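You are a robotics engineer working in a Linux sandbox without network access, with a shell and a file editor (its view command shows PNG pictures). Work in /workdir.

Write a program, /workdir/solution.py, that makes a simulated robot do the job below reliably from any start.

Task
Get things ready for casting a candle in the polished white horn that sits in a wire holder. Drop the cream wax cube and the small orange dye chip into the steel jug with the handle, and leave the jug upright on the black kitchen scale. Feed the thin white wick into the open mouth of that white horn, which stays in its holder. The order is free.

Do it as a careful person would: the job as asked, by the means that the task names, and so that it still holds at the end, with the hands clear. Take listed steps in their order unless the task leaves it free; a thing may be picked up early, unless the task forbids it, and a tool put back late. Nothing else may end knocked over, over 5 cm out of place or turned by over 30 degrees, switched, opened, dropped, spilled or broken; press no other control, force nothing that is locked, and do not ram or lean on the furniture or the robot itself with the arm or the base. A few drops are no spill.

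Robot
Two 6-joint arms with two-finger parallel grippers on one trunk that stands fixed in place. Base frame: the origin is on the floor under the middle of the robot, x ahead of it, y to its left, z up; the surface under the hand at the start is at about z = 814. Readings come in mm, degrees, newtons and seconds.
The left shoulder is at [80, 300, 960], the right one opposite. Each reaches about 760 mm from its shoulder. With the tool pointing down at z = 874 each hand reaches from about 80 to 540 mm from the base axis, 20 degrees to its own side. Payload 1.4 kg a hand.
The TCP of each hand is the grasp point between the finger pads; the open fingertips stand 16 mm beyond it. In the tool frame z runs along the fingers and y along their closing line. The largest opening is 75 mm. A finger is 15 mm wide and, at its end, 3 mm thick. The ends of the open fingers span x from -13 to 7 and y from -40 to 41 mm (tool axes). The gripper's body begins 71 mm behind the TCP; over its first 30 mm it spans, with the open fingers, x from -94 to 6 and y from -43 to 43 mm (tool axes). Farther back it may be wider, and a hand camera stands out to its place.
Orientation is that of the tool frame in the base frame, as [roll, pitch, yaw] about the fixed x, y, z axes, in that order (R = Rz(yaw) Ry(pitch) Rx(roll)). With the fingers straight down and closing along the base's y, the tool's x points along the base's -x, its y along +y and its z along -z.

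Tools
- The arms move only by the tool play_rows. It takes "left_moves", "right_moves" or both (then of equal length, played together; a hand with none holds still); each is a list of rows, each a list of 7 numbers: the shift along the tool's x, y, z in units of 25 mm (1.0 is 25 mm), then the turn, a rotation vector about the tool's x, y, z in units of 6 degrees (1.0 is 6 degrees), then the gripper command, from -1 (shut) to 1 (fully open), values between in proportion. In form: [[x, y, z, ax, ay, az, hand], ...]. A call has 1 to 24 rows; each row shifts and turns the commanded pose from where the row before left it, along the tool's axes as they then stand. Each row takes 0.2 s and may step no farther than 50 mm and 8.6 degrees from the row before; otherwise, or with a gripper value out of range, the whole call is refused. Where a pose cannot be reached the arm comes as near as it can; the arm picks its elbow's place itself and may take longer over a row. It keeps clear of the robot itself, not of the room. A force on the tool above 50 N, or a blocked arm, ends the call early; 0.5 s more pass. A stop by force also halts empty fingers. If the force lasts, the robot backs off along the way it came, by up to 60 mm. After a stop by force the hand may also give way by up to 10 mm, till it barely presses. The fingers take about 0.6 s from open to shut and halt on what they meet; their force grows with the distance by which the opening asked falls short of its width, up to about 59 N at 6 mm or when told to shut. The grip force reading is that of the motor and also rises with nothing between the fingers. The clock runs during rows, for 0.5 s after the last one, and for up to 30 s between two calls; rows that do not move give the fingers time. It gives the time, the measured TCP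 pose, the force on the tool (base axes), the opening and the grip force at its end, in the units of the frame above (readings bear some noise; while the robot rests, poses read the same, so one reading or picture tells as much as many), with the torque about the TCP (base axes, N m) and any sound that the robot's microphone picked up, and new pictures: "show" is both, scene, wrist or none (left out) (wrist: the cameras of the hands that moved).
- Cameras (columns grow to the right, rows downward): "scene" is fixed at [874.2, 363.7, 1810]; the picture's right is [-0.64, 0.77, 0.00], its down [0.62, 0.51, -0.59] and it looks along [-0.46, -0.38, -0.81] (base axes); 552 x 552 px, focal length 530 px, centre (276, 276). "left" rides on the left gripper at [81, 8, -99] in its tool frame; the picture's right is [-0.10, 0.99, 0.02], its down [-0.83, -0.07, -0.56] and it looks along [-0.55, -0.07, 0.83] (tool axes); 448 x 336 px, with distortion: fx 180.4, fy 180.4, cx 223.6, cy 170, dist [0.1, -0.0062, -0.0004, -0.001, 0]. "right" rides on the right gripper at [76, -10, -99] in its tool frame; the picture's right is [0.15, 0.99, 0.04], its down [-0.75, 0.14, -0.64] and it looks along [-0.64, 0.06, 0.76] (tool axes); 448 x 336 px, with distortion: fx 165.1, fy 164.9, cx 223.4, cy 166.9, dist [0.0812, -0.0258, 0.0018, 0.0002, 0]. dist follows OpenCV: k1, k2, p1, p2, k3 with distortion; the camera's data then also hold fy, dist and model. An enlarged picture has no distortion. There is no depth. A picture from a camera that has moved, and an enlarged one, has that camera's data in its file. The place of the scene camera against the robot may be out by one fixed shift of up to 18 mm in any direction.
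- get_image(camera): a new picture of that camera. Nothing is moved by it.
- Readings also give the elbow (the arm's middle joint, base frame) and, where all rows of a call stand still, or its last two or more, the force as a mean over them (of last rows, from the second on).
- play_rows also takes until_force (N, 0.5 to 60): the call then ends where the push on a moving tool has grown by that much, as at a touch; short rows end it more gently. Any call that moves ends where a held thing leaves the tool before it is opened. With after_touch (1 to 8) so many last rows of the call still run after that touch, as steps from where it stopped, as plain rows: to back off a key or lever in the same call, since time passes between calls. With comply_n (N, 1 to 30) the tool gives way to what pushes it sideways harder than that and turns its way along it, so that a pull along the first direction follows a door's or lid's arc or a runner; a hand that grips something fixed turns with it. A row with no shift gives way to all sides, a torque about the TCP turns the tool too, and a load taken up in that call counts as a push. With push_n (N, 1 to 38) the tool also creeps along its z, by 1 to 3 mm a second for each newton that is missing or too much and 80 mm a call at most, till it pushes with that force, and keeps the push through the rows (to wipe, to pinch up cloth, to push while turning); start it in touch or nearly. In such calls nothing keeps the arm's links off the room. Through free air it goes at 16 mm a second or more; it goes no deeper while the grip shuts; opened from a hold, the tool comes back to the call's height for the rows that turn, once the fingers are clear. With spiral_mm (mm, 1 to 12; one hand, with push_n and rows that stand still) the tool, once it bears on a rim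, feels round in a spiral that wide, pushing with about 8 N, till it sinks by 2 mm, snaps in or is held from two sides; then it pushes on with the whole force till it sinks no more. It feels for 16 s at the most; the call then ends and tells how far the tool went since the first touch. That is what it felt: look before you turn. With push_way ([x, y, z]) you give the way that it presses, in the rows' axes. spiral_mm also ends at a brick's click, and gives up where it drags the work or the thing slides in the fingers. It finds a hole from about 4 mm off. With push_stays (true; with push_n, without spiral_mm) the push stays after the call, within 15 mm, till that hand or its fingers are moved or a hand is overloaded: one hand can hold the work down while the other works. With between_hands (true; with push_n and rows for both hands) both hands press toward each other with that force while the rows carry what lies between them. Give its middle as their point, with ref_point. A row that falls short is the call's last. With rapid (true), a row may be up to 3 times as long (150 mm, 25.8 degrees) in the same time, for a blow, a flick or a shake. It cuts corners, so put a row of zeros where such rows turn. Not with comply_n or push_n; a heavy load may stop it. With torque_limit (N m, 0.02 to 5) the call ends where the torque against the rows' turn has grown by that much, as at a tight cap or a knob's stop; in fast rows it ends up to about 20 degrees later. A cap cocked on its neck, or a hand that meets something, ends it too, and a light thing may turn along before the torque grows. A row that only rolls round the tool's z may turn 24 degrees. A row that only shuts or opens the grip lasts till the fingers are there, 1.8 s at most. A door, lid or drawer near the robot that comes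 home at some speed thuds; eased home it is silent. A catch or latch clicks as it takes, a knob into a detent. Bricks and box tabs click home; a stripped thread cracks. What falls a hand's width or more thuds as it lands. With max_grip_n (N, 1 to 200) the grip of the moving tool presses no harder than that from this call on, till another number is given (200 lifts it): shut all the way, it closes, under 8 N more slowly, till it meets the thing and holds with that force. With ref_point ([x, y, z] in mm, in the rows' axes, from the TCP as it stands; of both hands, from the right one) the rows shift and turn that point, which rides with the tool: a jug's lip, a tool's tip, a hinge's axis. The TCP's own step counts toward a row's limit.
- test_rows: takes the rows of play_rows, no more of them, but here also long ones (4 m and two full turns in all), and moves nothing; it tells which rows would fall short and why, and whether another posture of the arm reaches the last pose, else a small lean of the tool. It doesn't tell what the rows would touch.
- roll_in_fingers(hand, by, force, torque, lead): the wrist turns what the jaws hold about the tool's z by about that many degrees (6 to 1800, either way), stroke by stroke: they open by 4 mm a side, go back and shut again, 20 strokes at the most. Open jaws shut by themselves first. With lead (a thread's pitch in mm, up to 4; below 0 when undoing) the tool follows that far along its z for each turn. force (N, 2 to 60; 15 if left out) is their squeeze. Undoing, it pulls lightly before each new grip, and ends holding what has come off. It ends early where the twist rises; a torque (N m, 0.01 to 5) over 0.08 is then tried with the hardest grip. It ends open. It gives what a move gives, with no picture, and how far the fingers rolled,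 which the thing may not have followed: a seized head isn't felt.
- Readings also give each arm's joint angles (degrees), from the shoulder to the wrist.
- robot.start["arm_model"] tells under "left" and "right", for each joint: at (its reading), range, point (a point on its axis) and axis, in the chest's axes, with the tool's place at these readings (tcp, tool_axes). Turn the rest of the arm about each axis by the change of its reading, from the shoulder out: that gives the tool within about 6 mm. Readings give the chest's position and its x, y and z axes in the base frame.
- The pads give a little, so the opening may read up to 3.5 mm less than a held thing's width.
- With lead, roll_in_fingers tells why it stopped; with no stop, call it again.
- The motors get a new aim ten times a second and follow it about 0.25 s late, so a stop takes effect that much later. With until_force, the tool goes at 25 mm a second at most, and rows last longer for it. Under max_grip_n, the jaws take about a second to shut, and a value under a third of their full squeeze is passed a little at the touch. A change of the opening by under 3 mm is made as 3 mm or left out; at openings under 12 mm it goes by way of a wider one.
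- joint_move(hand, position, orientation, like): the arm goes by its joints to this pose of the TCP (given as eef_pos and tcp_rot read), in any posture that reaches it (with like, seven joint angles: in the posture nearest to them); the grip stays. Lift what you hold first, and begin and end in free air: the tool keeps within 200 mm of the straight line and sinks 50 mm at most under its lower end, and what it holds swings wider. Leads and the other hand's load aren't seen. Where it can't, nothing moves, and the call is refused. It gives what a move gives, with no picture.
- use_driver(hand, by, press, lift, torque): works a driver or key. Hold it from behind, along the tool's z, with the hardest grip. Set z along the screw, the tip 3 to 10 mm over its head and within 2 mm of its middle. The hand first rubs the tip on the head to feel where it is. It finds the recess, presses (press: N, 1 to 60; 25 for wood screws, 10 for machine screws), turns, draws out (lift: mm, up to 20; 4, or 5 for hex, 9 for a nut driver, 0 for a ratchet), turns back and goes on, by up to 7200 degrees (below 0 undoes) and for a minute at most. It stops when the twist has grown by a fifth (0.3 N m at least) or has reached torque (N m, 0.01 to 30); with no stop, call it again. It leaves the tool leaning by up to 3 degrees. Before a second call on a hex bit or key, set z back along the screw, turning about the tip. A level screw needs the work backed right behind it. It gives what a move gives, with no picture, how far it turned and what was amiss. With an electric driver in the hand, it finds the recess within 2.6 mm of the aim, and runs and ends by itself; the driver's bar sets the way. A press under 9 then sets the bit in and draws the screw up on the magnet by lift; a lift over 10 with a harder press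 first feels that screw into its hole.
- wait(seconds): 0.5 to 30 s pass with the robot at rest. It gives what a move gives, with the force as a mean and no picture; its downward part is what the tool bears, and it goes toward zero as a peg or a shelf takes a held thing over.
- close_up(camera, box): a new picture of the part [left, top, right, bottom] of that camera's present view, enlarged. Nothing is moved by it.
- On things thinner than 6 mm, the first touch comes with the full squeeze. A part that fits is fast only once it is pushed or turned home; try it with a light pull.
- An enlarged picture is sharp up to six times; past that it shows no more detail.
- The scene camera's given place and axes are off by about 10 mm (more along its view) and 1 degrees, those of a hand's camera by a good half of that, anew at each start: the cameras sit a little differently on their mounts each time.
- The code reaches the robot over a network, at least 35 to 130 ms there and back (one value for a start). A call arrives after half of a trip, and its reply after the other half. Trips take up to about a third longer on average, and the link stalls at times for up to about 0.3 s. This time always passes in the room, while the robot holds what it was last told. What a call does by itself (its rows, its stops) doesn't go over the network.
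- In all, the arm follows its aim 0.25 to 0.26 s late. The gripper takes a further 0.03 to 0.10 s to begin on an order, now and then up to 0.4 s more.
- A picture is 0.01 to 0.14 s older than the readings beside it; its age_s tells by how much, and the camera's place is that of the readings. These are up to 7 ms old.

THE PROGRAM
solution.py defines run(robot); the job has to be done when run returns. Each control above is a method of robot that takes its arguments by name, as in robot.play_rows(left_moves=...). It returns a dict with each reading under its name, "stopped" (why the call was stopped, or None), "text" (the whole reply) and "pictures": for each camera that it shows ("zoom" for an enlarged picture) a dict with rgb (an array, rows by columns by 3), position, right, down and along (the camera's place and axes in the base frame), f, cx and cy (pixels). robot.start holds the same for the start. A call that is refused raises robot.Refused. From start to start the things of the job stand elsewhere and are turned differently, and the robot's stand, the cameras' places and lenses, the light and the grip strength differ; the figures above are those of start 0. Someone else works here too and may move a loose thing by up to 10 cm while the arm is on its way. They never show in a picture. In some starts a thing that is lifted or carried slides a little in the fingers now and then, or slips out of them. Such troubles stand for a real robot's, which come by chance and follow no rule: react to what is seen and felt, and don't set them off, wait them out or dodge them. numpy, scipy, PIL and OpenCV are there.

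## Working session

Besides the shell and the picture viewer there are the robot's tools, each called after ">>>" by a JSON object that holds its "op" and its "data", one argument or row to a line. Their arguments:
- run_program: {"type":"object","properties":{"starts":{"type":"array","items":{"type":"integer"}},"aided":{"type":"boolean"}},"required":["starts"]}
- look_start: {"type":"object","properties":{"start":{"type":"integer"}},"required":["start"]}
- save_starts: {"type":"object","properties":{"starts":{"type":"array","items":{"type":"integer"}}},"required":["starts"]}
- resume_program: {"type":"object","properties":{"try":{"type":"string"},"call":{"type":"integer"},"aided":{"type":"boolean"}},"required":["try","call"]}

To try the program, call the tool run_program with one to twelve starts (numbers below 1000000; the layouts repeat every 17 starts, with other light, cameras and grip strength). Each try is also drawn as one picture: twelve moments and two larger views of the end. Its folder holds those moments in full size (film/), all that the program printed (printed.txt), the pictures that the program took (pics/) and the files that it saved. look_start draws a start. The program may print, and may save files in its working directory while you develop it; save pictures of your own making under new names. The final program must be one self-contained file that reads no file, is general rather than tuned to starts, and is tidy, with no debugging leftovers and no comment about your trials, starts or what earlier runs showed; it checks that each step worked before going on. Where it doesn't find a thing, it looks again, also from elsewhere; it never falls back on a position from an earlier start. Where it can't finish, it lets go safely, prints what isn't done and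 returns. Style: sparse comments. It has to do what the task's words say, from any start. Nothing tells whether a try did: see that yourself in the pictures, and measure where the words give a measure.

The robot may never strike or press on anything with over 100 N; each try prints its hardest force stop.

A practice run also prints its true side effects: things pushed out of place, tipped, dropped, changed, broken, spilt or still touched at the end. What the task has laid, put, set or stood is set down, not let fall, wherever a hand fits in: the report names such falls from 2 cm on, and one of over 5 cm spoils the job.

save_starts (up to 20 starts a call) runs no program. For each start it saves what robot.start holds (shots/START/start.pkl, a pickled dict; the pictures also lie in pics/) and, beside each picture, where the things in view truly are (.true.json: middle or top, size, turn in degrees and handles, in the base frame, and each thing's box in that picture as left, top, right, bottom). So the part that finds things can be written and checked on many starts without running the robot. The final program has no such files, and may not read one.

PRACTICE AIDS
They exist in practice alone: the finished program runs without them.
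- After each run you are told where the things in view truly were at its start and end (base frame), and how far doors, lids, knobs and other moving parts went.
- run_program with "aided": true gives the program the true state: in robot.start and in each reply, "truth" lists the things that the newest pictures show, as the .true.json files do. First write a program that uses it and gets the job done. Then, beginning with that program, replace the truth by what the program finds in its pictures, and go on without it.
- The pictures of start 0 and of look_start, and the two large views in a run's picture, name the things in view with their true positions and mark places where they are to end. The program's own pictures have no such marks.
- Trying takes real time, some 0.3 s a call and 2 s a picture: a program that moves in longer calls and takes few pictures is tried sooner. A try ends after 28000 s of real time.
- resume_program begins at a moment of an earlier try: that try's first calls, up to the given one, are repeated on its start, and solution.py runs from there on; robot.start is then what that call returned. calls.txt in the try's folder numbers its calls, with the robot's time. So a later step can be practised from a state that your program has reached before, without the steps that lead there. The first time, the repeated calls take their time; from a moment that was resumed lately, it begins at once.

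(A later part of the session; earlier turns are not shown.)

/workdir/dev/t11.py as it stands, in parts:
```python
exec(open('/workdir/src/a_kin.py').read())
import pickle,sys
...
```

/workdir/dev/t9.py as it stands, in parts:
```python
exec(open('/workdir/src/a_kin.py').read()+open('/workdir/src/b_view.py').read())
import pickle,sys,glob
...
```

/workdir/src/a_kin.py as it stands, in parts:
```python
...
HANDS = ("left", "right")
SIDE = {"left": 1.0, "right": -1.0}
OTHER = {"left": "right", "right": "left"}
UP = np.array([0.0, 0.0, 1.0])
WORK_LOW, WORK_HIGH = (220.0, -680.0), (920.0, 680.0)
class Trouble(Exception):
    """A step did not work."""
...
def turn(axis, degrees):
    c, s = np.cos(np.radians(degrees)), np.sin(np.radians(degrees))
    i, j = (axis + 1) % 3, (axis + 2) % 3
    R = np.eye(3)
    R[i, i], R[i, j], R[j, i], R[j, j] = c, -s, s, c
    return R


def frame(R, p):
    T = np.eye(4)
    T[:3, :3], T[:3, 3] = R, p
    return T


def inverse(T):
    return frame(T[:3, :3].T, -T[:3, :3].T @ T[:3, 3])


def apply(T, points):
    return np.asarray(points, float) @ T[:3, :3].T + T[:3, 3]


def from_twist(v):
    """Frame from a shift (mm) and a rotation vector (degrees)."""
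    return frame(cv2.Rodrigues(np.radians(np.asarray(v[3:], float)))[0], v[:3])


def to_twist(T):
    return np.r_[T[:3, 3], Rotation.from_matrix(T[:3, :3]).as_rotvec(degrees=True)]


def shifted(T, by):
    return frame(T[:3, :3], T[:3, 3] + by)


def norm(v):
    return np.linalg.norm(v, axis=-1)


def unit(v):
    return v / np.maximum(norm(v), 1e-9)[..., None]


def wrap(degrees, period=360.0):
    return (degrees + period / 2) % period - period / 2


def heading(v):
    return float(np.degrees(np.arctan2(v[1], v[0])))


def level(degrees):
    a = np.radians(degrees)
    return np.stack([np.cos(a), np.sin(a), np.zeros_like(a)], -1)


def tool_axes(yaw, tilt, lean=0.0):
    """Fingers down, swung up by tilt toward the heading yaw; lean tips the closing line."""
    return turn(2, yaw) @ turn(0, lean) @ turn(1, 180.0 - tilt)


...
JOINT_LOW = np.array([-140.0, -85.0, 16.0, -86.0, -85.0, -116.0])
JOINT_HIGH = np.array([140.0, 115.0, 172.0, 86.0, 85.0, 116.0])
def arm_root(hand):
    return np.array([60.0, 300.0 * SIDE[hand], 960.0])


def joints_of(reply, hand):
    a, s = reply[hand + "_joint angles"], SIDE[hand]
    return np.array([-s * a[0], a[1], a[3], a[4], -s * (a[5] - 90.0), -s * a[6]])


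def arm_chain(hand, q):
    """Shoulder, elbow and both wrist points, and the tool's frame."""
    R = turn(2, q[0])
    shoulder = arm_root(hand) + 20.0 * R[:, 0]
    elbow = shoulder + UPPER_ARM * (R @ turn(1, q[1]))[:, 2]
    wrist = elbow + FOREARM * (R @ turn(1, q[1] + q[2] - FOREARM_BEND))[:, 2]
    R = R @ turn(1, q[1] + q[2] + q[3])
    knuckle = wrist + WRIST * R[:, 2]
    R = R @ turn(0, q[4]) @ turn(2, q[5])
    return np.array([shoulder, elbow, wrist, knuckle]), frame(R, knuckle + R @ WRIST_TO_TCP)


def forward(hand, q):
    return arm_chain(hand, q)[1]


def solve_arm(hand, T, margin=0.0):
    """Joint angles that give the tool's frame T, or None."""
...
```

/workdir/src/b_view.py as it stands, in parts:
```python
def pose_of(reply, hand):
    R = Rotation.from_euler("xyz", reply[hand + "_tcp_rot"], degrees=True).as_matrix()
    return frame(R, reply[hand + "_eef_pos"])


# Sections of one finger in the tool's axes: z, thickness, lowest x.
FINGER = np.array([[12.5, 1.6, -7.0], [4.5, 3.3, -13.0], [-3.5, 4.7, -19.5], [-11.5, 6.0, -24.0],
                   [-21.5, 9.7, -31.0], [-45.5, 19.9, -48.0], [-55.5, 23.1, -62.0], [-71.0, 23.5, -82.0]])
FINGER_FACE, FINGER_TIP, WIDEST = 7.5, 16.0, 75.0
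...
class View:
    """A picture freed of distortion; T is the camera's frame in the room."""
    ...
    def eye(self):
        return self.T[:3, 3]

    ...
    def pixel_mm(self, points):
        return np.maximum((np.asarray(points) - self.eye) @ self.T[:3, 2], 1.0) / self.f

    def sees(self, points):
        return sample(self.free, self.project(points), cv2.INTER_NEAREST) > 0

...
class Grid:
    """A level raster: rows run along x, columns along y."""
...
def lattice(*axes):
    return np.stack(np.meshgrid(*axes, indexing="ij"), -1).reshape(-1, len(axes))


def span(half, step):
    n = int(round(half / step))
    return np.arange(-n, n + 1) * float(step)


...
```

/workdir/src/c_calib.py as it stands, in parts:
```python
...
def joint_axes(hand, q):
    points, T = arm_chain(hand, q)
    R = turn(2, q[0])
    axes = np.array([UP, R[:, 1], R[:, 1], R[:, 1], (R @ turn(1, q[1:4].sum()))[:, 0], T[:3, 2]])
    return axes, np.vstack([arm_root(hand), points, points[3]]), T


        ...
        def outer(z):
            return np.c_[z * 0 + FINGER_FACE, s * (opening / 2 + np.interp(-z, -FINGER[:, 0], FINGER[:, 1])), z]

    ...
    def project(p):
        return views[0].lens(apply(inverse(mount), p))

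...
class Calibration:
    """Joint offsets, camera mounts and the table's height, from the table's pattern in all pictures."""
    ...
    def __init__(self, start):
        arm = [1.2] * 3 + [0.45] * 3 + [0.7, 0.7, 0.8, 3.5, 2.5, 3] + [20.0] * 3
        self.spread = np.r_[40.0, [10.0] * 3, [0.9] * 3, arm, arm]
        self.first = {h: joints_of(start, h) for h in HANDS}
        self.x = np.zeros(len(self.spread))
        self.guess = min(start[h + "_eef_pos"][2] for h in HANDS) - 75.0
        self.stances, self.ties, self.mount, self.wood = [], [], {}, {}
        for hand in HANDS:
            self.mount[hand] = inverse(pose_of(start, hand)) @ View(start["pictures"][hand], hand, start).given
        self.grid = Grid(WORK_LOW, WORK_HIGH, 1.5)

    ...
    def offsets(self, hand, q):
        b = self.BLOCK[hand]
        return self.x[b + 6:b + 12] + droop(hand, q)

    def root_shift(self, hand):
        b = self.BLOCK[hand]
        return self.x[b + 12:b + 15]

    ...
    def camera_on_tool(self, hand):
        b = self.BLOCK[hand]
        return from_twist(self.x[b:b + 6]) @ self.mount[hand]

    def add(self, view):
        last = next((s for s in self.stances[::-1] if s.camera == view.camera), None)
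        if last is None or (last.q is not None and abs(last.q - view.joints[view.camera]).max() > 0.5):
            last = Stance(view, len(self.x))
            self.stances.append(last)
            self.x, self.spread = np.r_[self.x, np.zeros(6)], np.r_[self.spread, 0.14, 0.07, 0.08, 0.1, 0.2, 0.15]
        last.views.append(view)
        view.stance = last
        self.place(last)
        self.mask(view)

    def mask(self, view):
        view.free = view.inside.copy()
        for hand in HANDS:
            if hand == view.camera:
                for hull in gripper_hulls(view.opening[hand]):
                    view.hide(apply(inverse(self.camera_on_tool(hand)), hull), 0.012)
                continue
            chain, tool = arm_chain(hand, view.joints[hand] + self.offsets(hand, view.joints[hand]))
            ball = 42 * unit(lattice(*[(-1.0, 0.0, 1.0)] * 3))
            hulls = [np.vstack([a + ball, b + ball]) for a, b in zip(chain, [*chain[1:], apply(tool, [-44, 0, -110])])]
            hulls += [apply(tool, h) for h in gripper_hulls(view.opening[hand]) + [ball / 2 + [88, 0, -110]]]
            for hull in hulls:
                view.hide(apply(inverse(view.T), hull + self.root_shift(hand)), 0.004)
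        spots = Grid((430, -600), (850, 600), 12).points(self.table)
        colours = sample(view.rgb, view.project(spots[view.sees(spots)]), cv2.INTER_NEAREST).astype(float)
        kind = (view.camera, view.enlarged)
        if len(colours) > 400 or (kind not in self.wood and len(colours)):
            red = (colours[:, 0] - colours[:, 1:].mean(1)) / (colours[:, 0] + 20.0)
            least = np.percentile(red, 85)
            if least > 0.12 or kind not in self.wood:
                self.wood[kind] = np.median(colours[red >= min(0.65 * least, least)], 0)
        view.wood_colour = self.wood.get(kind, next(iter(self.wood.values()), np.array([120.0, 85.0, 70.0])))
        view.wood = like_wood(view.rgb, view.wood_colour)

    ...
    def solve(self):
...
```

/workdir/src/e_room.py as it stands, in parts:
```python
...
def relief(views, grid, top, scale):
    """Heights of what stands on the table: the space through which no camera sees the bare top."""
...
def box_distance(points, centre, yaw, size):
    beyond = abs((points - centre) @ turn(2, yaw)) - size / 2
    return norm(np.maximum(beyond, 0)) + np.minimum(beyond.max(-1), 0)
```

View /workdir/dev/v.png

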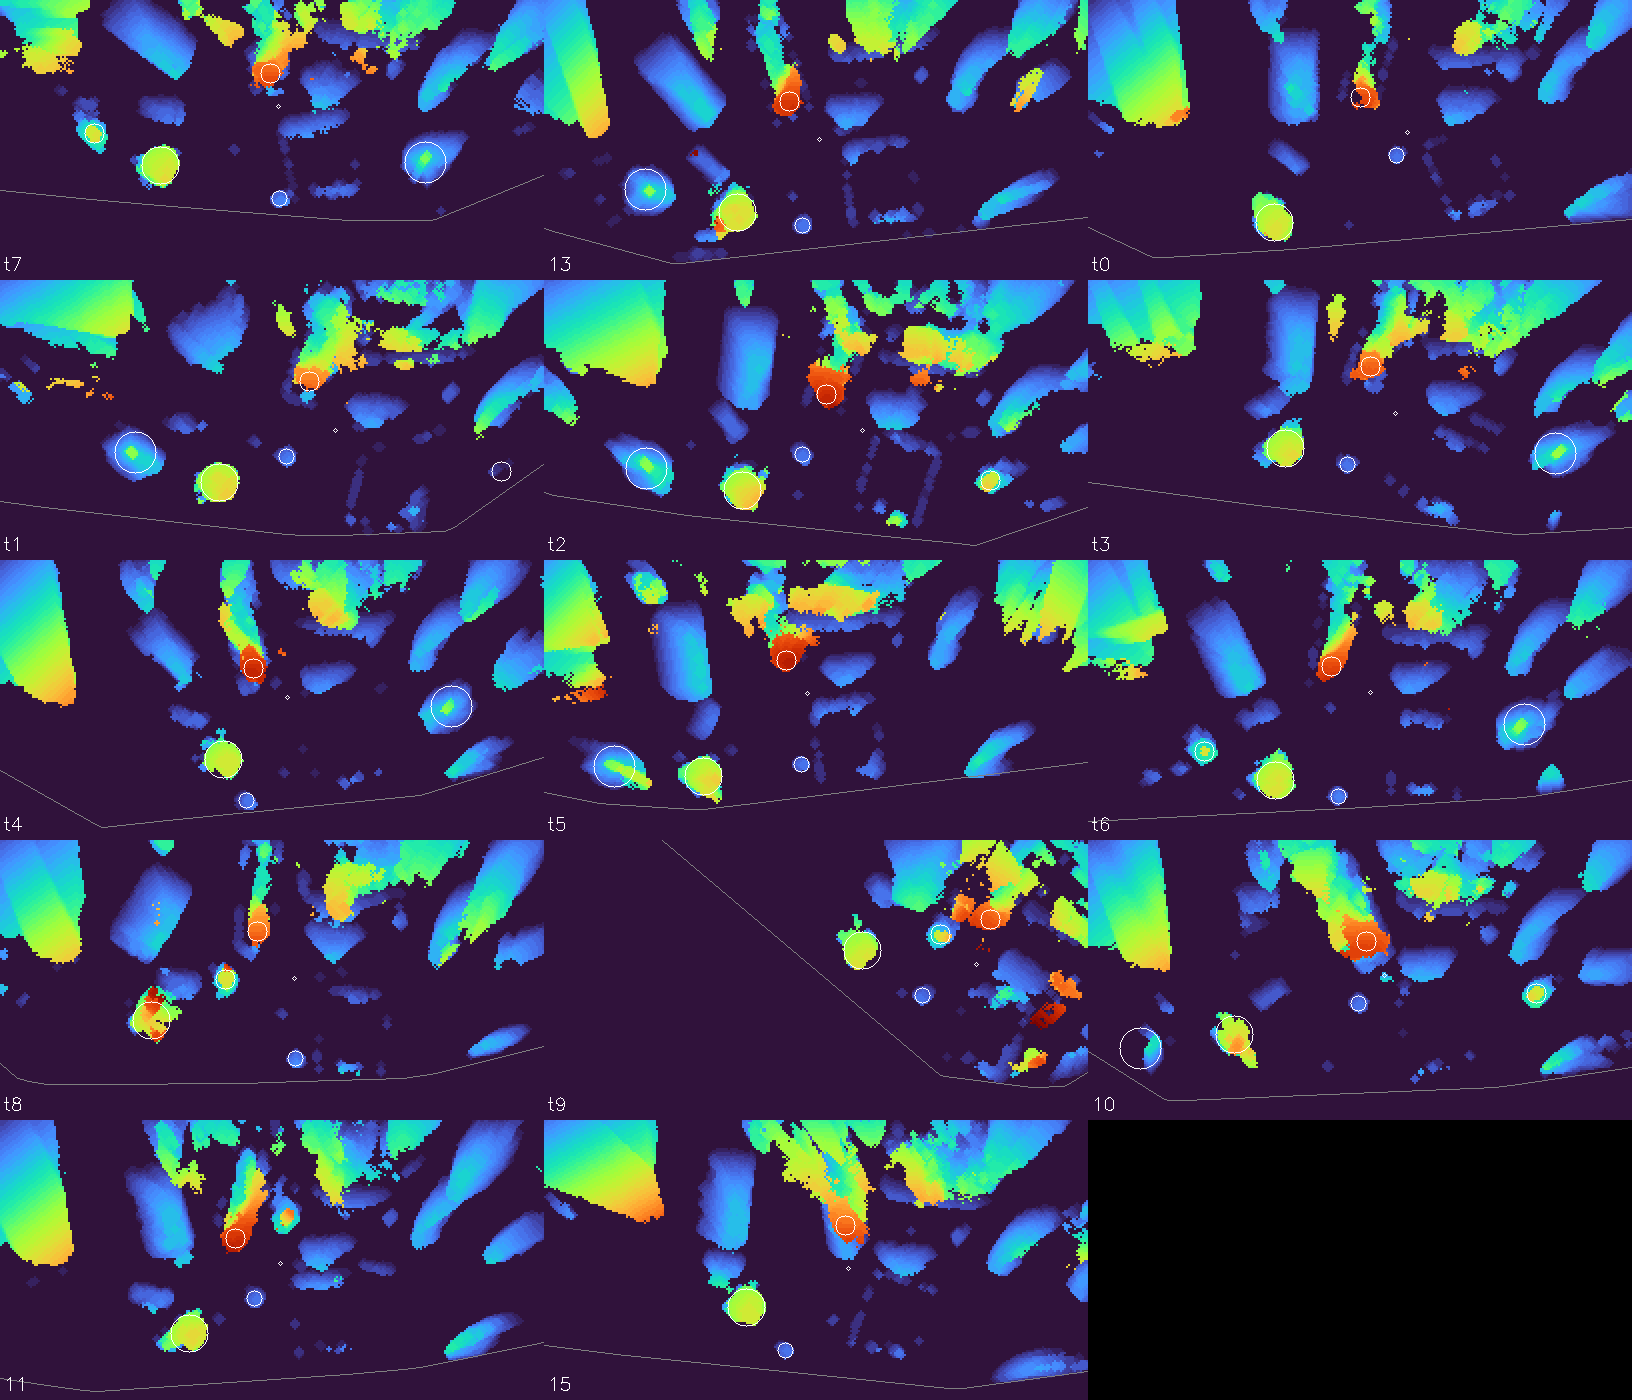

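```bash
cd /workdir && cat >> src/e_room.py <<'E'


def rod_distance(points, corners):
    start, way = corners[:-1], np.diff(corners, axis=0)
    d = points[..., None, :] - start
    return norm(d - np.clip((d * way).sum(-1) / (way * way).sum(-1), 0, 1)[..., None] * way).min(-1)


JUG_HANDLE = np.array([[42, 0, -24], [60, 0, -20], [80, 0, -28], [87, 0, -47], [78, 0, -72], [50, 0, -88]], float)


def jug_frame(jug):
    out = unit(np.cross(level(jug.yaw + 90), jug.axis))
    return frame(np.array([out, np.cross(jug.axis, out), jug.axis]).T, jug.at)


def jug_balls():
    foot = np.c_[41 * level(np.arange(0.0, 360, 24)) + (8 - JUG_HEIGHT) * UP, np.full(15, 8.0)]
    return np.vstack([foot, [[0, 0, -20, 44], [0, 0, -50, 46], [0, 0, -76, 49]], np.c_[JUG_HANDLE, np.full(6, 11.0)]])


def wick_balls(foot, tip):
    return np.c_[np.linspace(foot, tip, 9), np.r_[7.0, np.full(8, 2.0)]]


def thing_distance(name, thing, points):
    if name in BITS:
        return box_distance(points, thing.at, thing.yaw, thing.size)
    if name == "scale":
        return box_distance(points, thing.at - SCALE_SIZE[2] / 2 * UP, thing.yaw, SCALE_SIZE)
    if name == "wick":
        return rod_distance(points, np.array([thing.at, thing.tip])) - 4
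    if name == "jug":
        p = apply(inverse(jug_frame(thing)), points)
        wall = norm(p[..., :2]) - thing.radius + np.clip(p[..., 2], -100, 0) / 10
        return np.min([np.hypot(wall, np.maximum(p[..., 2], 0)) - 1, norm(p + [43, 0, 4]) - 6,
                       rod_distance(p, JUG_HANDLE) - 8], 0)
    out, above = norm((points - thing.at)[..., :2]), points[..., 2] - thing.at[2]
    return np.minimum(np.hypot(out - thing.radius, np.maximum(above, 0)) - 2,
                      np.hypot(np.maximum(out - 42, 0), np.maximum(above + 42, 0)))


class Room:
    """The things of the job, each by its shape, and everything else as a field of distances."""

    def __init__(self):
        self.top, self.field, self.things = None, None, {}
        self.grid = Grid(WORK_LOW, WORK_HIGH, 5.0)

    def chart(self, views):
        heights = relief(views, self.grid, self.top, self.things.get("scale"))
        for name, thing in self.things.items():
            out = norm(self.grid.xy - thing.at[:2])
            if name == "horn":
                heights = np.minimum(heights, np.where(out < 62, 25, np.where(out < 130, HORN_HEIGHT - 40, 999)))
            elif name == "jug":
                heights[(out < 78) | (thing_distance(name, thing, self.grid.points(thing.at[2] - 30)) < 22)] = 0
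            else:
                heights[thing_distance(name, thing, self.grid.points(self.top.z + 3)) < 14] = 0
        levels = np.arange(0, 300, self.grid.step)
        free = levels >= heights[..., None]
        free[0, 0, 0] = False
        self.field = (ndimage.distance_transform_edt(free) - ndimage.distance_transform_edt(~free)) * self.grid.step

    def distance(self, points, without=()):
        cells = (points - np.r_[self.grid.low, self.top.z]) / self.grid.step
        within = np.clip(cells, 0, np.array(self.field.shape) - 1)
        least = ndimage.map_coordinates(self.field, np.moveaxis(within, -1, 0), order=1)
        least += norm(cells - within) * self.grid.step
        for name, thing in self.things.items():
            if name not in without:
                least = np.minimum(least, thing_distance(name, thing, points))
        return least

    def in_sight(self, eye, point, without=()):
        ray = point + np.outer(np.arange(25, min(norm(eye - point), 450), 5.0), unit(eye - point))
        tall = [name for name in ("jug", "horn") if name in self.things and name not in without]
        return all(np.all(thing_distance(name, self.things[name], ray) > 2) for name in tall)
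E
python - <<'E'
s=open('/workdir/src/c_calib.py').read()
s=s.replace('''        self.stances, self.ties, self.mount, self.wood = [], [], {}, {}
        for hand in HANDS:
            self.mount[hand] = inverse(pose_of(start, hand)) @ View(start["pictures"][hand], hand, start).given
''','''        self.stances, self.ties, self.wood = [], [], {}
        self.given_mount = {h: inverse(pose_of(start, h)) @ View(start["pictures"][h], h, start).given for h in HANDS}
        self.mount = dict(self.given_mount)
''')
s=s.replace('''    def add(self, view):
''','''    def add(self, view):
        if view.camera in HANDS:
            q = solve_arm(view.camera, view.given @ inverse(self.given_mount[view.camera]), -20.0)
            view.joints[view.camera] = view.joints[view.camera] if q is None else q
''')
s=s.replace('''        self.place(last)
        self.mask(view)

    def mask(self, view):
''','''        self.place(last)
        self.mask(view)

    def hide_robot(self, view):
''')
s=s.replace('''        spots = Grid((430, -600)''','''
    def mask(self, view):
        self.hide_robot(view)
        spots = Grid((430, -600)''')
open('/workdir/src/c_calib.py','w').write(s)
s=open('/workdir/src/a_kin.py').read()
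a=s.index('def joints_of'); b=s.index('def arm_chain')
s=s[:a]+s[b:]
open('/workdir/src/a_kin.py','w').write(s)
s=open('/workdir/src/b_view.py').read()
s=s.replace('''

# Sections of one finger''','''

def joints_of(reply, hand):
    a, s = reply[hand + "_joint angles"], SIDE[hand]
    q = solve_arm(hand, pose_of(reply, hand), -20.0)
    return np.array([-s * a[0], a[1], a[3], a[4], -s * (a[5] - 90.0), -s * a[6]]) if q is None else q


# Sections of one finger''')
open('/workdir/src/b_view.py','w').write(s)
E
cat > src/f_rig.py <<'E'


# ---------------------------------------------------------------- moving and looking

FRICTION = np.array([0.17, 0.58, 0.42, 0.42, 0.3, 0.3])
SAG = np.array([0, 0.0021, 0.0037, 0.014, 0.014, 0])


def sag(hand, q):
    """Degrees by which the soft joints give way to a jug."""
    axes, pivots, T = joint_axes(hand, q)
    return (axes * np.cross(T[:3, 3] - pivots, -UP)).sum(1) * SAG


def stretch(hand, path):
    """How far the tool has gone at each point of a path, turns counted as length."""
    poses = [forward(hand, q) for q in path]
    steps = [max(norm(b[:3, 3] - a[:3, 3]), 250 * np.linalg.norm(b[:3, :3] - a[:3, :3])) for a, b in zip(poses, poses[1:])]
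    return np.r_[0, np.cumsum(np.array(steps) + 1e-6)]


def between(path, marks, at):
    return np.array([np.interp(at, marks, column) for column in np.transpose(path)]).T


def evenly(hand, path, step):
    path = between(path, np.arange(len(path)), np.linspace(0, len(path) - 1, 3 * len(path) - 2))
    marks = stretch(hand, path)
    return between(path, marks, np.linspace(0, marks[-1], int(marks[-1] / step) + 2))


def rows_between(a, b, grip):
    step = to_twist(inverse(a) @ b)
    if norm(step[:3]) > 48 or norm(step[3:]) > 8.3:
        half = a @ from_twist(step / 2)
        return rows_between(a, half, grip) + rows_between(half, b, grip)
    return [[*map(float, step / [25, 25, 25, 6, 6, 6]), grip]]


class Arm:
    """Where an arm is meant to be, and the lead that its command needs against friction and load."""

    def __init__(self, hand, q):
        self.hand, self.grip, self.weight = hand, 1.0, 0.0
        self.rest_at(q)

    def rest_at(self, q):
        self.goal, self.command = q, forward(self.hand, q)
        self.push, self.trim = np.zeros(6), np.zeros(6)

    def rows_to(self, q, weight):
        self.push = np.clip(self.push + 3 * (q - self.goal), -FRICTION, FRICTION)
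        self.trim *= np.exp(-abs(q - self.goal).max() / (150 if weight else 12))
        aim = np.clip(q + self.push + self.trim - weight * sag(self.hand, q), JOINT_LOW - 1, JOINT_HIGH + 1)
        before, self.command, self.goal, self.weight = self.command, forward(self.hand, aim), q, weight
        return rows_between(before, self.command, self.grip)


class Rig:
    def __init__(self, robot):
        self.robot, self.now, self.cal = robot, robot.start, Calibration(robot.start)
        self.arms = {hand: Arm(hand, joints_of(self.now, hand)) for hand in HANDS}
        self.finders = {camera: View(picture, camera, self.now) for camera, picture in self.now["pictures"].items()}

    def joints(self, hand):
        return joints_of(self.now, hand)

    def tool(self, hand):
        return self.cal.tool(hand, self.joints(hand))

    def goal(self, hand):
        return self.cal.tool(hand, self.arms[hand].goal)

    def opening(self, hand):
        return self.now[hand + "_opening"]

    def play(self, rows, **options):
        count = max(map(len, rows.values()))
        rows = {h: r + [[0.0] * 6 + r[-1][6:]] * (count - len(r)) for h, r in rows.items()}
        for first in range(0, count, 24):
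            self.now = self.robot.play_rows(**{h + "_moves": r[first:first + 24] for h, r in rows.items()}, **options)
            if self.now["stopped"]:
                for hand in rows:
                    self.arms[hand].rest_at(self.joints(hand))
                    self.arms[hand].weight = 0.0
                raise (Slipped if "left the tool" in self.now["stopped"] else Trouble)(self.now["stopped"])

    def follow(self, paths, speed=32.0, weight=None):
        """Moves the arms through joint paths, easing in and out; speed is in mm a row."""
        paths = {h: evenly(h, [self.arms[h].goal, *path], speed / 4) for h, path in paths.items()}
        steps = max(len(path) for path in paths.values()) / 4
        calls = int(steps / 20) + 1
        count = int(np.ceil(steps / calls))
        pace = np.r_[0.3, 0.7, np.ones(count - 2), 0.7, 0.3] if count > 2 else np.ones(count + 1)
        first = {hand: self.arms[hand].weight for hand in paths}
        for call in range(calls):
            at, rows = (call + np.cumsum(pace) / pace.sum()) / calls, {}
            for hand, path in paths.items():
                weights = first[hand] + at * (0 if weight is None else weight - first[hand])
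                points = between(path, np.linspace(0, 1, len(path)), at)
                rows[hand] = [row for q, w in zip(points, weights) for row in self.arms[hand].rows_to(q, w)]
            self.play(rows)
            for hand in paths:
                if norm(self.tool(hand)[:3, 3] - self.goal(hand)[:3, 3]) > 35:
                    self.arms[hand].goal = self.joints(hand)
                    raise Trouble("something holds the arm back")

    def line(self, hand, T, speed=14.0, weight=None):
        start = self.goal(hand)
        way = to_twist(inverse(start) @ T)
        path = [self.cal.joints(hand, start @ from_twist(way * t), -1.0) for t in np.linspace(0.2, 1, 5)]
        if path[-1] is None:
            raise Trouble("a pose is out of reach")
        self.follow({hand: [q for q in path if q is not None]}, speed, weight)

    def settle(self, hand, point=(0, 0, 8), within=2.0, tries=3):
        """Trims the command till a point of the tool is where it is meant to be; returns the miss."""
        arm = self.arms[hand]
        for attempt in range(tries + 1):
            miss = apply(self.goal(hand), point) - apply(self.tool(hand), point)
            if norm(miss) < within or attempt == tries:
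                return miss
            axes, pivots, T = joint_axes(hand, self.joints(hand))
            J = np.vstack([np.radians(np.cross(axes, apply(T, point) - pivots)).T, 2 * axes.T])
            step = np.linalg.solve(J.T @ J + 0.5 * np.eye(6), J[:3].T @ miss)
            arm.trim += 0.8 * step
            arm.push = np.clip(arm.push + 2 * step, -FRICTION, FRICTION)
            self.play({hand: arm.rows_to(arm.goal, arm.weight) + arm.rows_to(arm.goal, arm.weight)})

    def set_opening(self, hand, mm):
        self.arms[hand].grip = float(np.clip(2 * mm / WIDEST - 1, -1, 1))

    def jaws(self, hand, mm, **options):
        self.set_opening(hand, mm)
        self.play({hand: [[0.0] * 6 + [self.arms[hand].grip]] * 2}, **options)
        return self.opening(hand)

    def picture(self, camera, box=None):
        reply = self.robot.close_up(camera=camera, box=box) if box else self.robot.get_image(camera=camera)
        view = View(reply["pictures"]["zoom" if box else camera], camera, self.now, bool(box))
        self.cal.add(view)
        return view

    def viewfinder(self, camera):
        view = self.finders[camera]
        view.joints, view.opening = {h: self.joints(h) for h in HANDS}, {h: self.opening(h) for h in HANDS}
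        if camera == "scene":
            view.T = view.given @ from_twist(self.cal.x[1:7])
        else:
            view.T = self.tool(camera) @ self.cal.camera_on_tool(camera)
        self.cal.hide_robot(view)
        return view

    def zoom(self, camera, point, radius, widest=1.0):
        """An enlarged picture of a ball in the room, or None if too little of it is in sight."""
        view = self.viewfinder(camera)
        if view.sees(point + lattice(*[span(0.4 * radius, 0.4 * radius)] * 3)).mean() < 0.2:
            return None
        dist = self.robot.start["pictures"][camera].get("dist")
        k1, k2 = (0, 0) if dist is None else dist[:2]
        xy = (view.project(point) - view.c) / view.f
        r = min(xy @ xy, 2.5)
        share = np.clip(2 * radius * np.sqrt(1 + r / 2) / view.pixel_mm(point) / view.size[1], 1 / 6, widest)
        half = share * view.size / 2
        middle = np.clip(view.c + view.f * xy * (1 + k1 * r + k2 * r * r), half, view.size - half)
        return self.picture(camera, [int(round(edge)) for edge in (*(middle - half), *(middle + half))])
E
cat > src/g_plan.py <<'E'


# ---------------------------------------------------------------- choosing grips and ways

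def finger_balls():
    balls = []
    for z in (14, 7, 0, -8, -17, -28, -40, -54):
        thick, back = (np.interp(-z, -FINGER[:, 0], FINGER[:, k]) for k in (1, 2))
        r = max(thick / 2, 2.0)
        balls += [(x, s * r, z, r) for s in (1, -1) for x in np.linspace(back + r, FINGER_FACE - r, 3 + (z < 1))]
    return np.array(balls)


FINGER_BALLS = finger_balls()
BODY_BALLS = np.vstack([lattice([-76, -44, -12], [-40, -14, 14, 40], [-83], [20]),
                        [[-44, 0, -122, 38], [20, 0, -118, 12], [50, 0, -116, 12]]])
DRAWN_UP = np.array([0.0, 0.0, 68.0, 82.0, 0.0, 0.0])
WICK_GRIP, RIM_GRIP = np.array([0.0, 0.0, 4.0]), np.array([0.0, 0.0, 6.0])


def perch(hand, swing, tilt, out, yaw):
    """The highest pose at a place over the table; angles count toward the hand's own side."""
    place = (arm_root(hand) + out * level(SIDE[hand] * swing)) * [1, 1, 0]
    poses = (frame(tool_axes(SIDE[hand] * yaw, tilt), place + z * UP) for z in range(1250, 900, -5))
    return next(q for q in (solve_arm(hand, T) for T in poses) if q is not None)


def placed(R, point, at):
    """The pose with axes R that brings a point of the tool to a place."""
    return frame(R, at - R @ point)


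def carried(balls, T):
    return np.c_[apply(T, balls[:, :3]), balls[:, 3]]


def strain(path):
    slack = np.minimum(np.array(path) - JOINT_LOW, JOINT_HIGH - np.array(path)).min(0)
    return 0.3 * np.maximum([8, 8, 20, 6, 15, 10] - slack, 0).sum()


def crowding(room, want):
    return 30 * (max(want - room, 0) / want) ** 2 + 4 * max(4 - room, 0)


class Planner:
    def __init__(self, rig, room):
        self.rig, self.room, self.cal = rig, room, rig.cal

    def balls(self, hand, path, opening, load=None):
        """Balls that fill an arm along a path: first those that may come down to the table, then the rest."""
        low = FINGER_BALLS + np.outer(np.sign(FINGER_BALLS[:, 1]), [0, opening / 2, 0, 0])
        low = low if load is None else np.vstack([load, low])
        on_tool = np.vstack([low, BODY_BALLS, np.r_[self.cal.mount[hand][:3, 3] + [7, 0, -9], 22]])
        out = []
        for q in path:
            chain, T = arm_chain(hand, q + self.cal.offsets(hand, q))
            links = between(chain, np.arange(4), np.r_[0.6, 0.8, np.linspace(1, 2, 8), 2.5, 3])
            out.append(np.vstack([carried(on_tool, T), np.c_[links, np.full(len(links), 38.0)]]))
        return np.array(out) + np.r_[self.cal.root_shift(hand), 0], len(low)

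    def clearance(self, hand, path, opening, without=(), load=None):
        balls, low = self.balls(hand, path, opening, load)
        room = self.room.distance(balls[..., :3], without)
        over_table = balls[..., 2] - self.room.top.z + 30 * (np.arange(balls.shape[1]) < low)
        other = self.balls(OTHER[hand], [self.rig.arms[OTHER[hand]].goal], WIDEST)[0][0, ::3]
        apart = (norm(balls[:, ::2, None, :3] - other[:, :3]) - other[:, 3] - balls[:, ::2, 3:]).min((1, 2))
        return np.minimum((np.minimum(room, over_table) - balls[..., 3]).min(1), apart - 15)

    def cheapest(self, options, without=(), want=24.0):
        """The option whose poses are best reached with most room around the arm."""
        reachable, best = [], None
        for option in options:
            option.path = []
            for T in option.poses:
                option.path.append(self.cal.joints(option.hand, T, 2.0))
                if option.path[-1] is None:
                    break
            else:
                option.cost += strain(option.path)
                reachable.append(option)
        for option in sorted(reachable, key=lambda o: o.cost):
            if best and option.cost >= best.cost:
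                break
            option.room = self.clearance(option.hand, option.path, option.opening, without,
                                         getattr(option, "load", None)).min()
            option.cost += crowding(option.room, want)
            if option.room > -2 and (not best or option.cost < best.cost):
                best = option
        return best

    def route(self, hand, goal, opening, load=None):
        """Waypoints through free air, raised or drawn in as far as needed."""
        def detours(q):
            drawn = np.r_[q[0], DRAWN_UP[1:]]
            return [q, q - [0, 7, 0, 0, 0, 0], q - [0, 18, 0, 0, 0, 0], (q + drawn) / 2, drawn]

        start, best = self.rig.arms[hand].goal, (np.inf, None)
        ways = [evenly(hand, [start, a, b, goal], 18.0) for a in detours(start) for b in detours(goal)]
        for way in sorted(ways, key=len):
            if len(way) >= best[0]:
                break
            room = self.clearance(hand, way, opening, (), load)
            cost = len(way) + (np.maximum(40 - room, 0) ** 2 / 80 + 4 * np.maximum(12 - room, 0)).sum()
            if load is not None:
                over = self.room.top.depth([self.cal.tool(hand, q)[:3, 3] for q in way])
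                cost += np.clip(1 - over / 110, 0, 1.5).sum() * 4
            best = min(best, (cost, way), key=lambda pair: pair[0])
        return best[1][1:]

    def drop(self, hand, jug, point, opening):
        options, toward = [], heading(jug.at - arm_root(hand))
        for off, tilt, depth in lattice(span(45, 15), np.arange(10, 80, 6), [6, -6, -16]):
            T = placed(tool_axes(toward + off, tilt), point, jug.at - depth * UP)
            options.append(Thing(hand=hand, poses=[T, shifted(T, 25 * UP), shifted(T, 60 * UP)], opening=opening,
                                 cost=0.03 * abs(off) + 0.12 * abs(tilt - 22) + 0.6 * (6 - depth)))
        return self.cheapest(options, want=11.0)

    def bit_grip(self, name):
        bit, options = self.room.things[name], []
        for hand in HANDS:
            drop = self.drop(hand, self.room.things["jug"], np.array([0, 0, 8.0]), bit.size[1] + 10)
            toward, height = heading(bit.at - arm_root(hand)), bit.size[2]
            for face, skew, tilt, lean in lattice(range(4), [0, -14, 14], np.arange(0, 46, 7.5), [0, -14, 14]):
                yaw, width = bit.yaw + 90 * face + skew, bit.size[int(face + 1) % 2]
                if not drop or abs(wrap(yaw - toward)) > 105:
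                    continue
                for gap in (12, 6):
                    opening = width * (1 + abs(skew) / 70) + 2 * gap
                    T = placed(tool_axes(yaw, tilt, lean), [tilt / 12 - height / 12, 0, 16 - 0.45 * height], bit.at)
                    tips = apply(T, lattice([-7, 7], [-opening / 2, opening / 2], [FINGER_TIP]))
                    T[2, 3] += self.room.top.z + height / 6 - 1 - tips[:, 2].min()
                    cost = (drop.cost + 0.03 * abs(wrap(yaw - toward)) + 0.12 * abs(tilt - 10) + 0.4 * abs(skew)
                            + 9 * abs(lean) / height + 12 - gap)
                    options.append(Thing(hand=hand, poses=[shifted(T, z * UP) for z in (0, height + 14, 65, 95)],
                                         opening=opening, width=width, cost=cost))
        return self.cheapest(options, (name,))

    def feed(self, hand, grip, end):
        """Poses that lead the lower end of a held wick into the horn, deepest first."""
        mouth, options = self.room.things["horn"].at, []
        toward, length = heading(mouth - arm_root(hand)), norm(end - grip)
        for off, tilt in lattice(span(40, 10), np.arange(30, 112, 4)):
            R = tool_axes(toward + off, tilt)
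            way = R @ unit(end - grip)
            slant = np.degrees(np.arccos(np.clip(-way[2], -1, 1)))
            for above in (21, 28, 36) if slant < 42 else ():
                sunk = min(length + above / way[2], 30 / max(norm(way[:2]), 0.01))
                entry = mouth - 0.55 * sunk * way * [1, 1, 0]
                places = [entry + sunk * way, mouth - 12 * UP, mouth + 14 * UP, mouth + 36 * UP]
                wish = unit(level(toward) * 0.2 - UP)
                cost = 0.04 * abs(off) + 25 * norm(way - wish) + 0.25 * max(62 - sunk, 0)
                if sunk > 18:
                    options.append(Thing(hand=hand, poses=[placed(R, end, p) for p in places], opening=16, cost=cost))
        return self.cheapest(options, ("wick",), 11.0)

    def wick_grip(self):
        wick, options, feeds = self.room.things["wick"], [], {}
        at = wick.tip + 17 * unit(wick.at - wick.tip)
        for hand in HANDS:
            toward = heading(at - arm_root(hand))
            for tilt, off, opening in lattice(np.arange(36, 72, 5.5), span(60, 10), [40, 26]):
                R = tool_axes(toward + off, tilt)
                T = placed(R, WICK_GRIP, at)
                if (hand, tilt) not in feeds:
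                    feeds[hand, tilt] = self.feed(hand, WICK_GRIP, apply(inverse(T), wick.at))
                if feeds[hand, tilt]:
                    back = -level(toward + off)
                    ways = (0, 60 * UP, 22 * back + 20 * UP, 40 * back + 75 * UP)
                    options.append(Thing(hand=hand, poses=[shifted(T, ways[k]) for k in (0, 2, 1, 3)], opening=opening,
                                         cost=feeds[hand, tilt].cost + 0.04 * abs(off) + 0.3 * (40 - opening)))
        return self.cheapest(options, ("wick",))

    def setting(self, hand, side, tilt, rim, radius):
        """The best pose to hold a jug by one side of its rim when that is at a place."""
        options, toward = [], heading(rim - arm_root(hand))
        for yaw in toward + span(40, 10):
            T = placed(tool_axes(yaw, tilt), RIM_GRIP, rim + radius * level(yaw + 90 * side) - 12 * UP)
            options.append(Thing(hand=hand, poses=[T, shifted(T, 45 * UP)], opening=30, cost=0.03 * abs(yaw - toward)))
        return self.cheapest(options, ("jug",))

    def jug_grip(self, spot):
        """A pinch on the rim from which the jug can be stood on a spot."""
        jug, options, settings = self.room.things["jug"], [], {}
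        for hand in HANDS:
            toward = heading(jug.at - arm_root(hand))
            for around, half, side, tilt in lattice(np.arange(34, 140, 8), [1, -1], [1, -1], np.arange(12, 70, 6)):
                yaw = half * around - 90 * side
                off = wrap(jug.yaw + yaw - toward)
                if abs(off) > 85:
                    continue
                if (hand, side, tilt) not in settings:
                    settings[hand, side, tilt] = self.setting(hand, side, tilt, spot + JUG_HEIGHT * UP, jug.radius)
                if settings[hand, side, tilt]:
                    T = jug_frame(jug) @ placed(tool_axes(yaw, tilt), RIM_GRIP, jug.radius * level(half * around) - 12 * UP)
                    cost = settings[hand, side, tilt].cost + 0.04 * abs(off) + 0.2 * abs(tilt - 20) + 0.06 * abs(around - 80)
                    options.append(Thing(hand=hand, poses=[shifted(T, z * UP) for z in (0, 40, 20, 70)], opening=30, cost=cost))
        return self.cheapest(options, want=11.0)

    def carry(self, hand, hold, rim):
        """A low way for the jug, which sits in the tool at hold, to over the place of its rim."""
        start, options = self.rig.goal(hand) @ hold, []
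        load, way = carried(jug_balls(), hold), (rim - start[:3, 3]) * [1, 1, 0]
        facing = heading(self.rig.goal(hand)[:3, 1]) - 90
        t = np.linspace(0, 1, int(norm(way) / 25) + 3)
        for off, bow, lift in lattice(span(40, 20), span(120, 40), [36, 55, 85, 170]):
            swing = wrap(heading(rim - arm_root(hand)) + off - facing)
            places = start[:3, 3] + np.outer(t, way) + np.outer(4 * t * (1 - t), bow * np.cross(UP, unit(way)))
            places[:, 2] = self.room.top.z + JUG_HEIGHT + lift
            poses = [frame(turn(2, heading(start[:, 0]) + swing * s), p) @ inverse(hold) for s, p in zip(t, places)]
            edge = np.maximum(90 - self.room.top.depth(places), 0).mean()
            options.append(Thing(hand=hand, poses=poses, opening=8, load=load,
                                 cost=0.03 * abs(off) + 0.04 * abs(bow) + 0.25 * (lift - 36) + 0.5 * edge))
        return self.cheapest(options, ("scale",), 26.0)

    def relay_spots(self):
        """Free places on the table on the way from the jug to the scale, the nearest to the scale first."""
        jug, pan = self.room.things["jug"].at, self.room.things["scale"].pan
        spots = Grid(WORK_LOW, WORK_HIGH, 20.0).points(self.room.top.z).reshape(-1, 3)
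        foot = spots[:, None] + np.vstack([30 * level(np.arange(0.0, 360, 45)), [0, 0, 0]]) + 5 * UP
        free = (self.room.distance(foot, ("jug",)).min(1) > 35) & (self.room.top.depth(spots) > 100)
        spots = spots[free & (norm((spots - pan)[:, :2]) < norm((jug - pan)[:2]) - 60)]
        return spots[np.argsort(norm(spots - pan) + 0.7 * norm(spots - jug))][:15:5]
E
```

```text
(no output)
```

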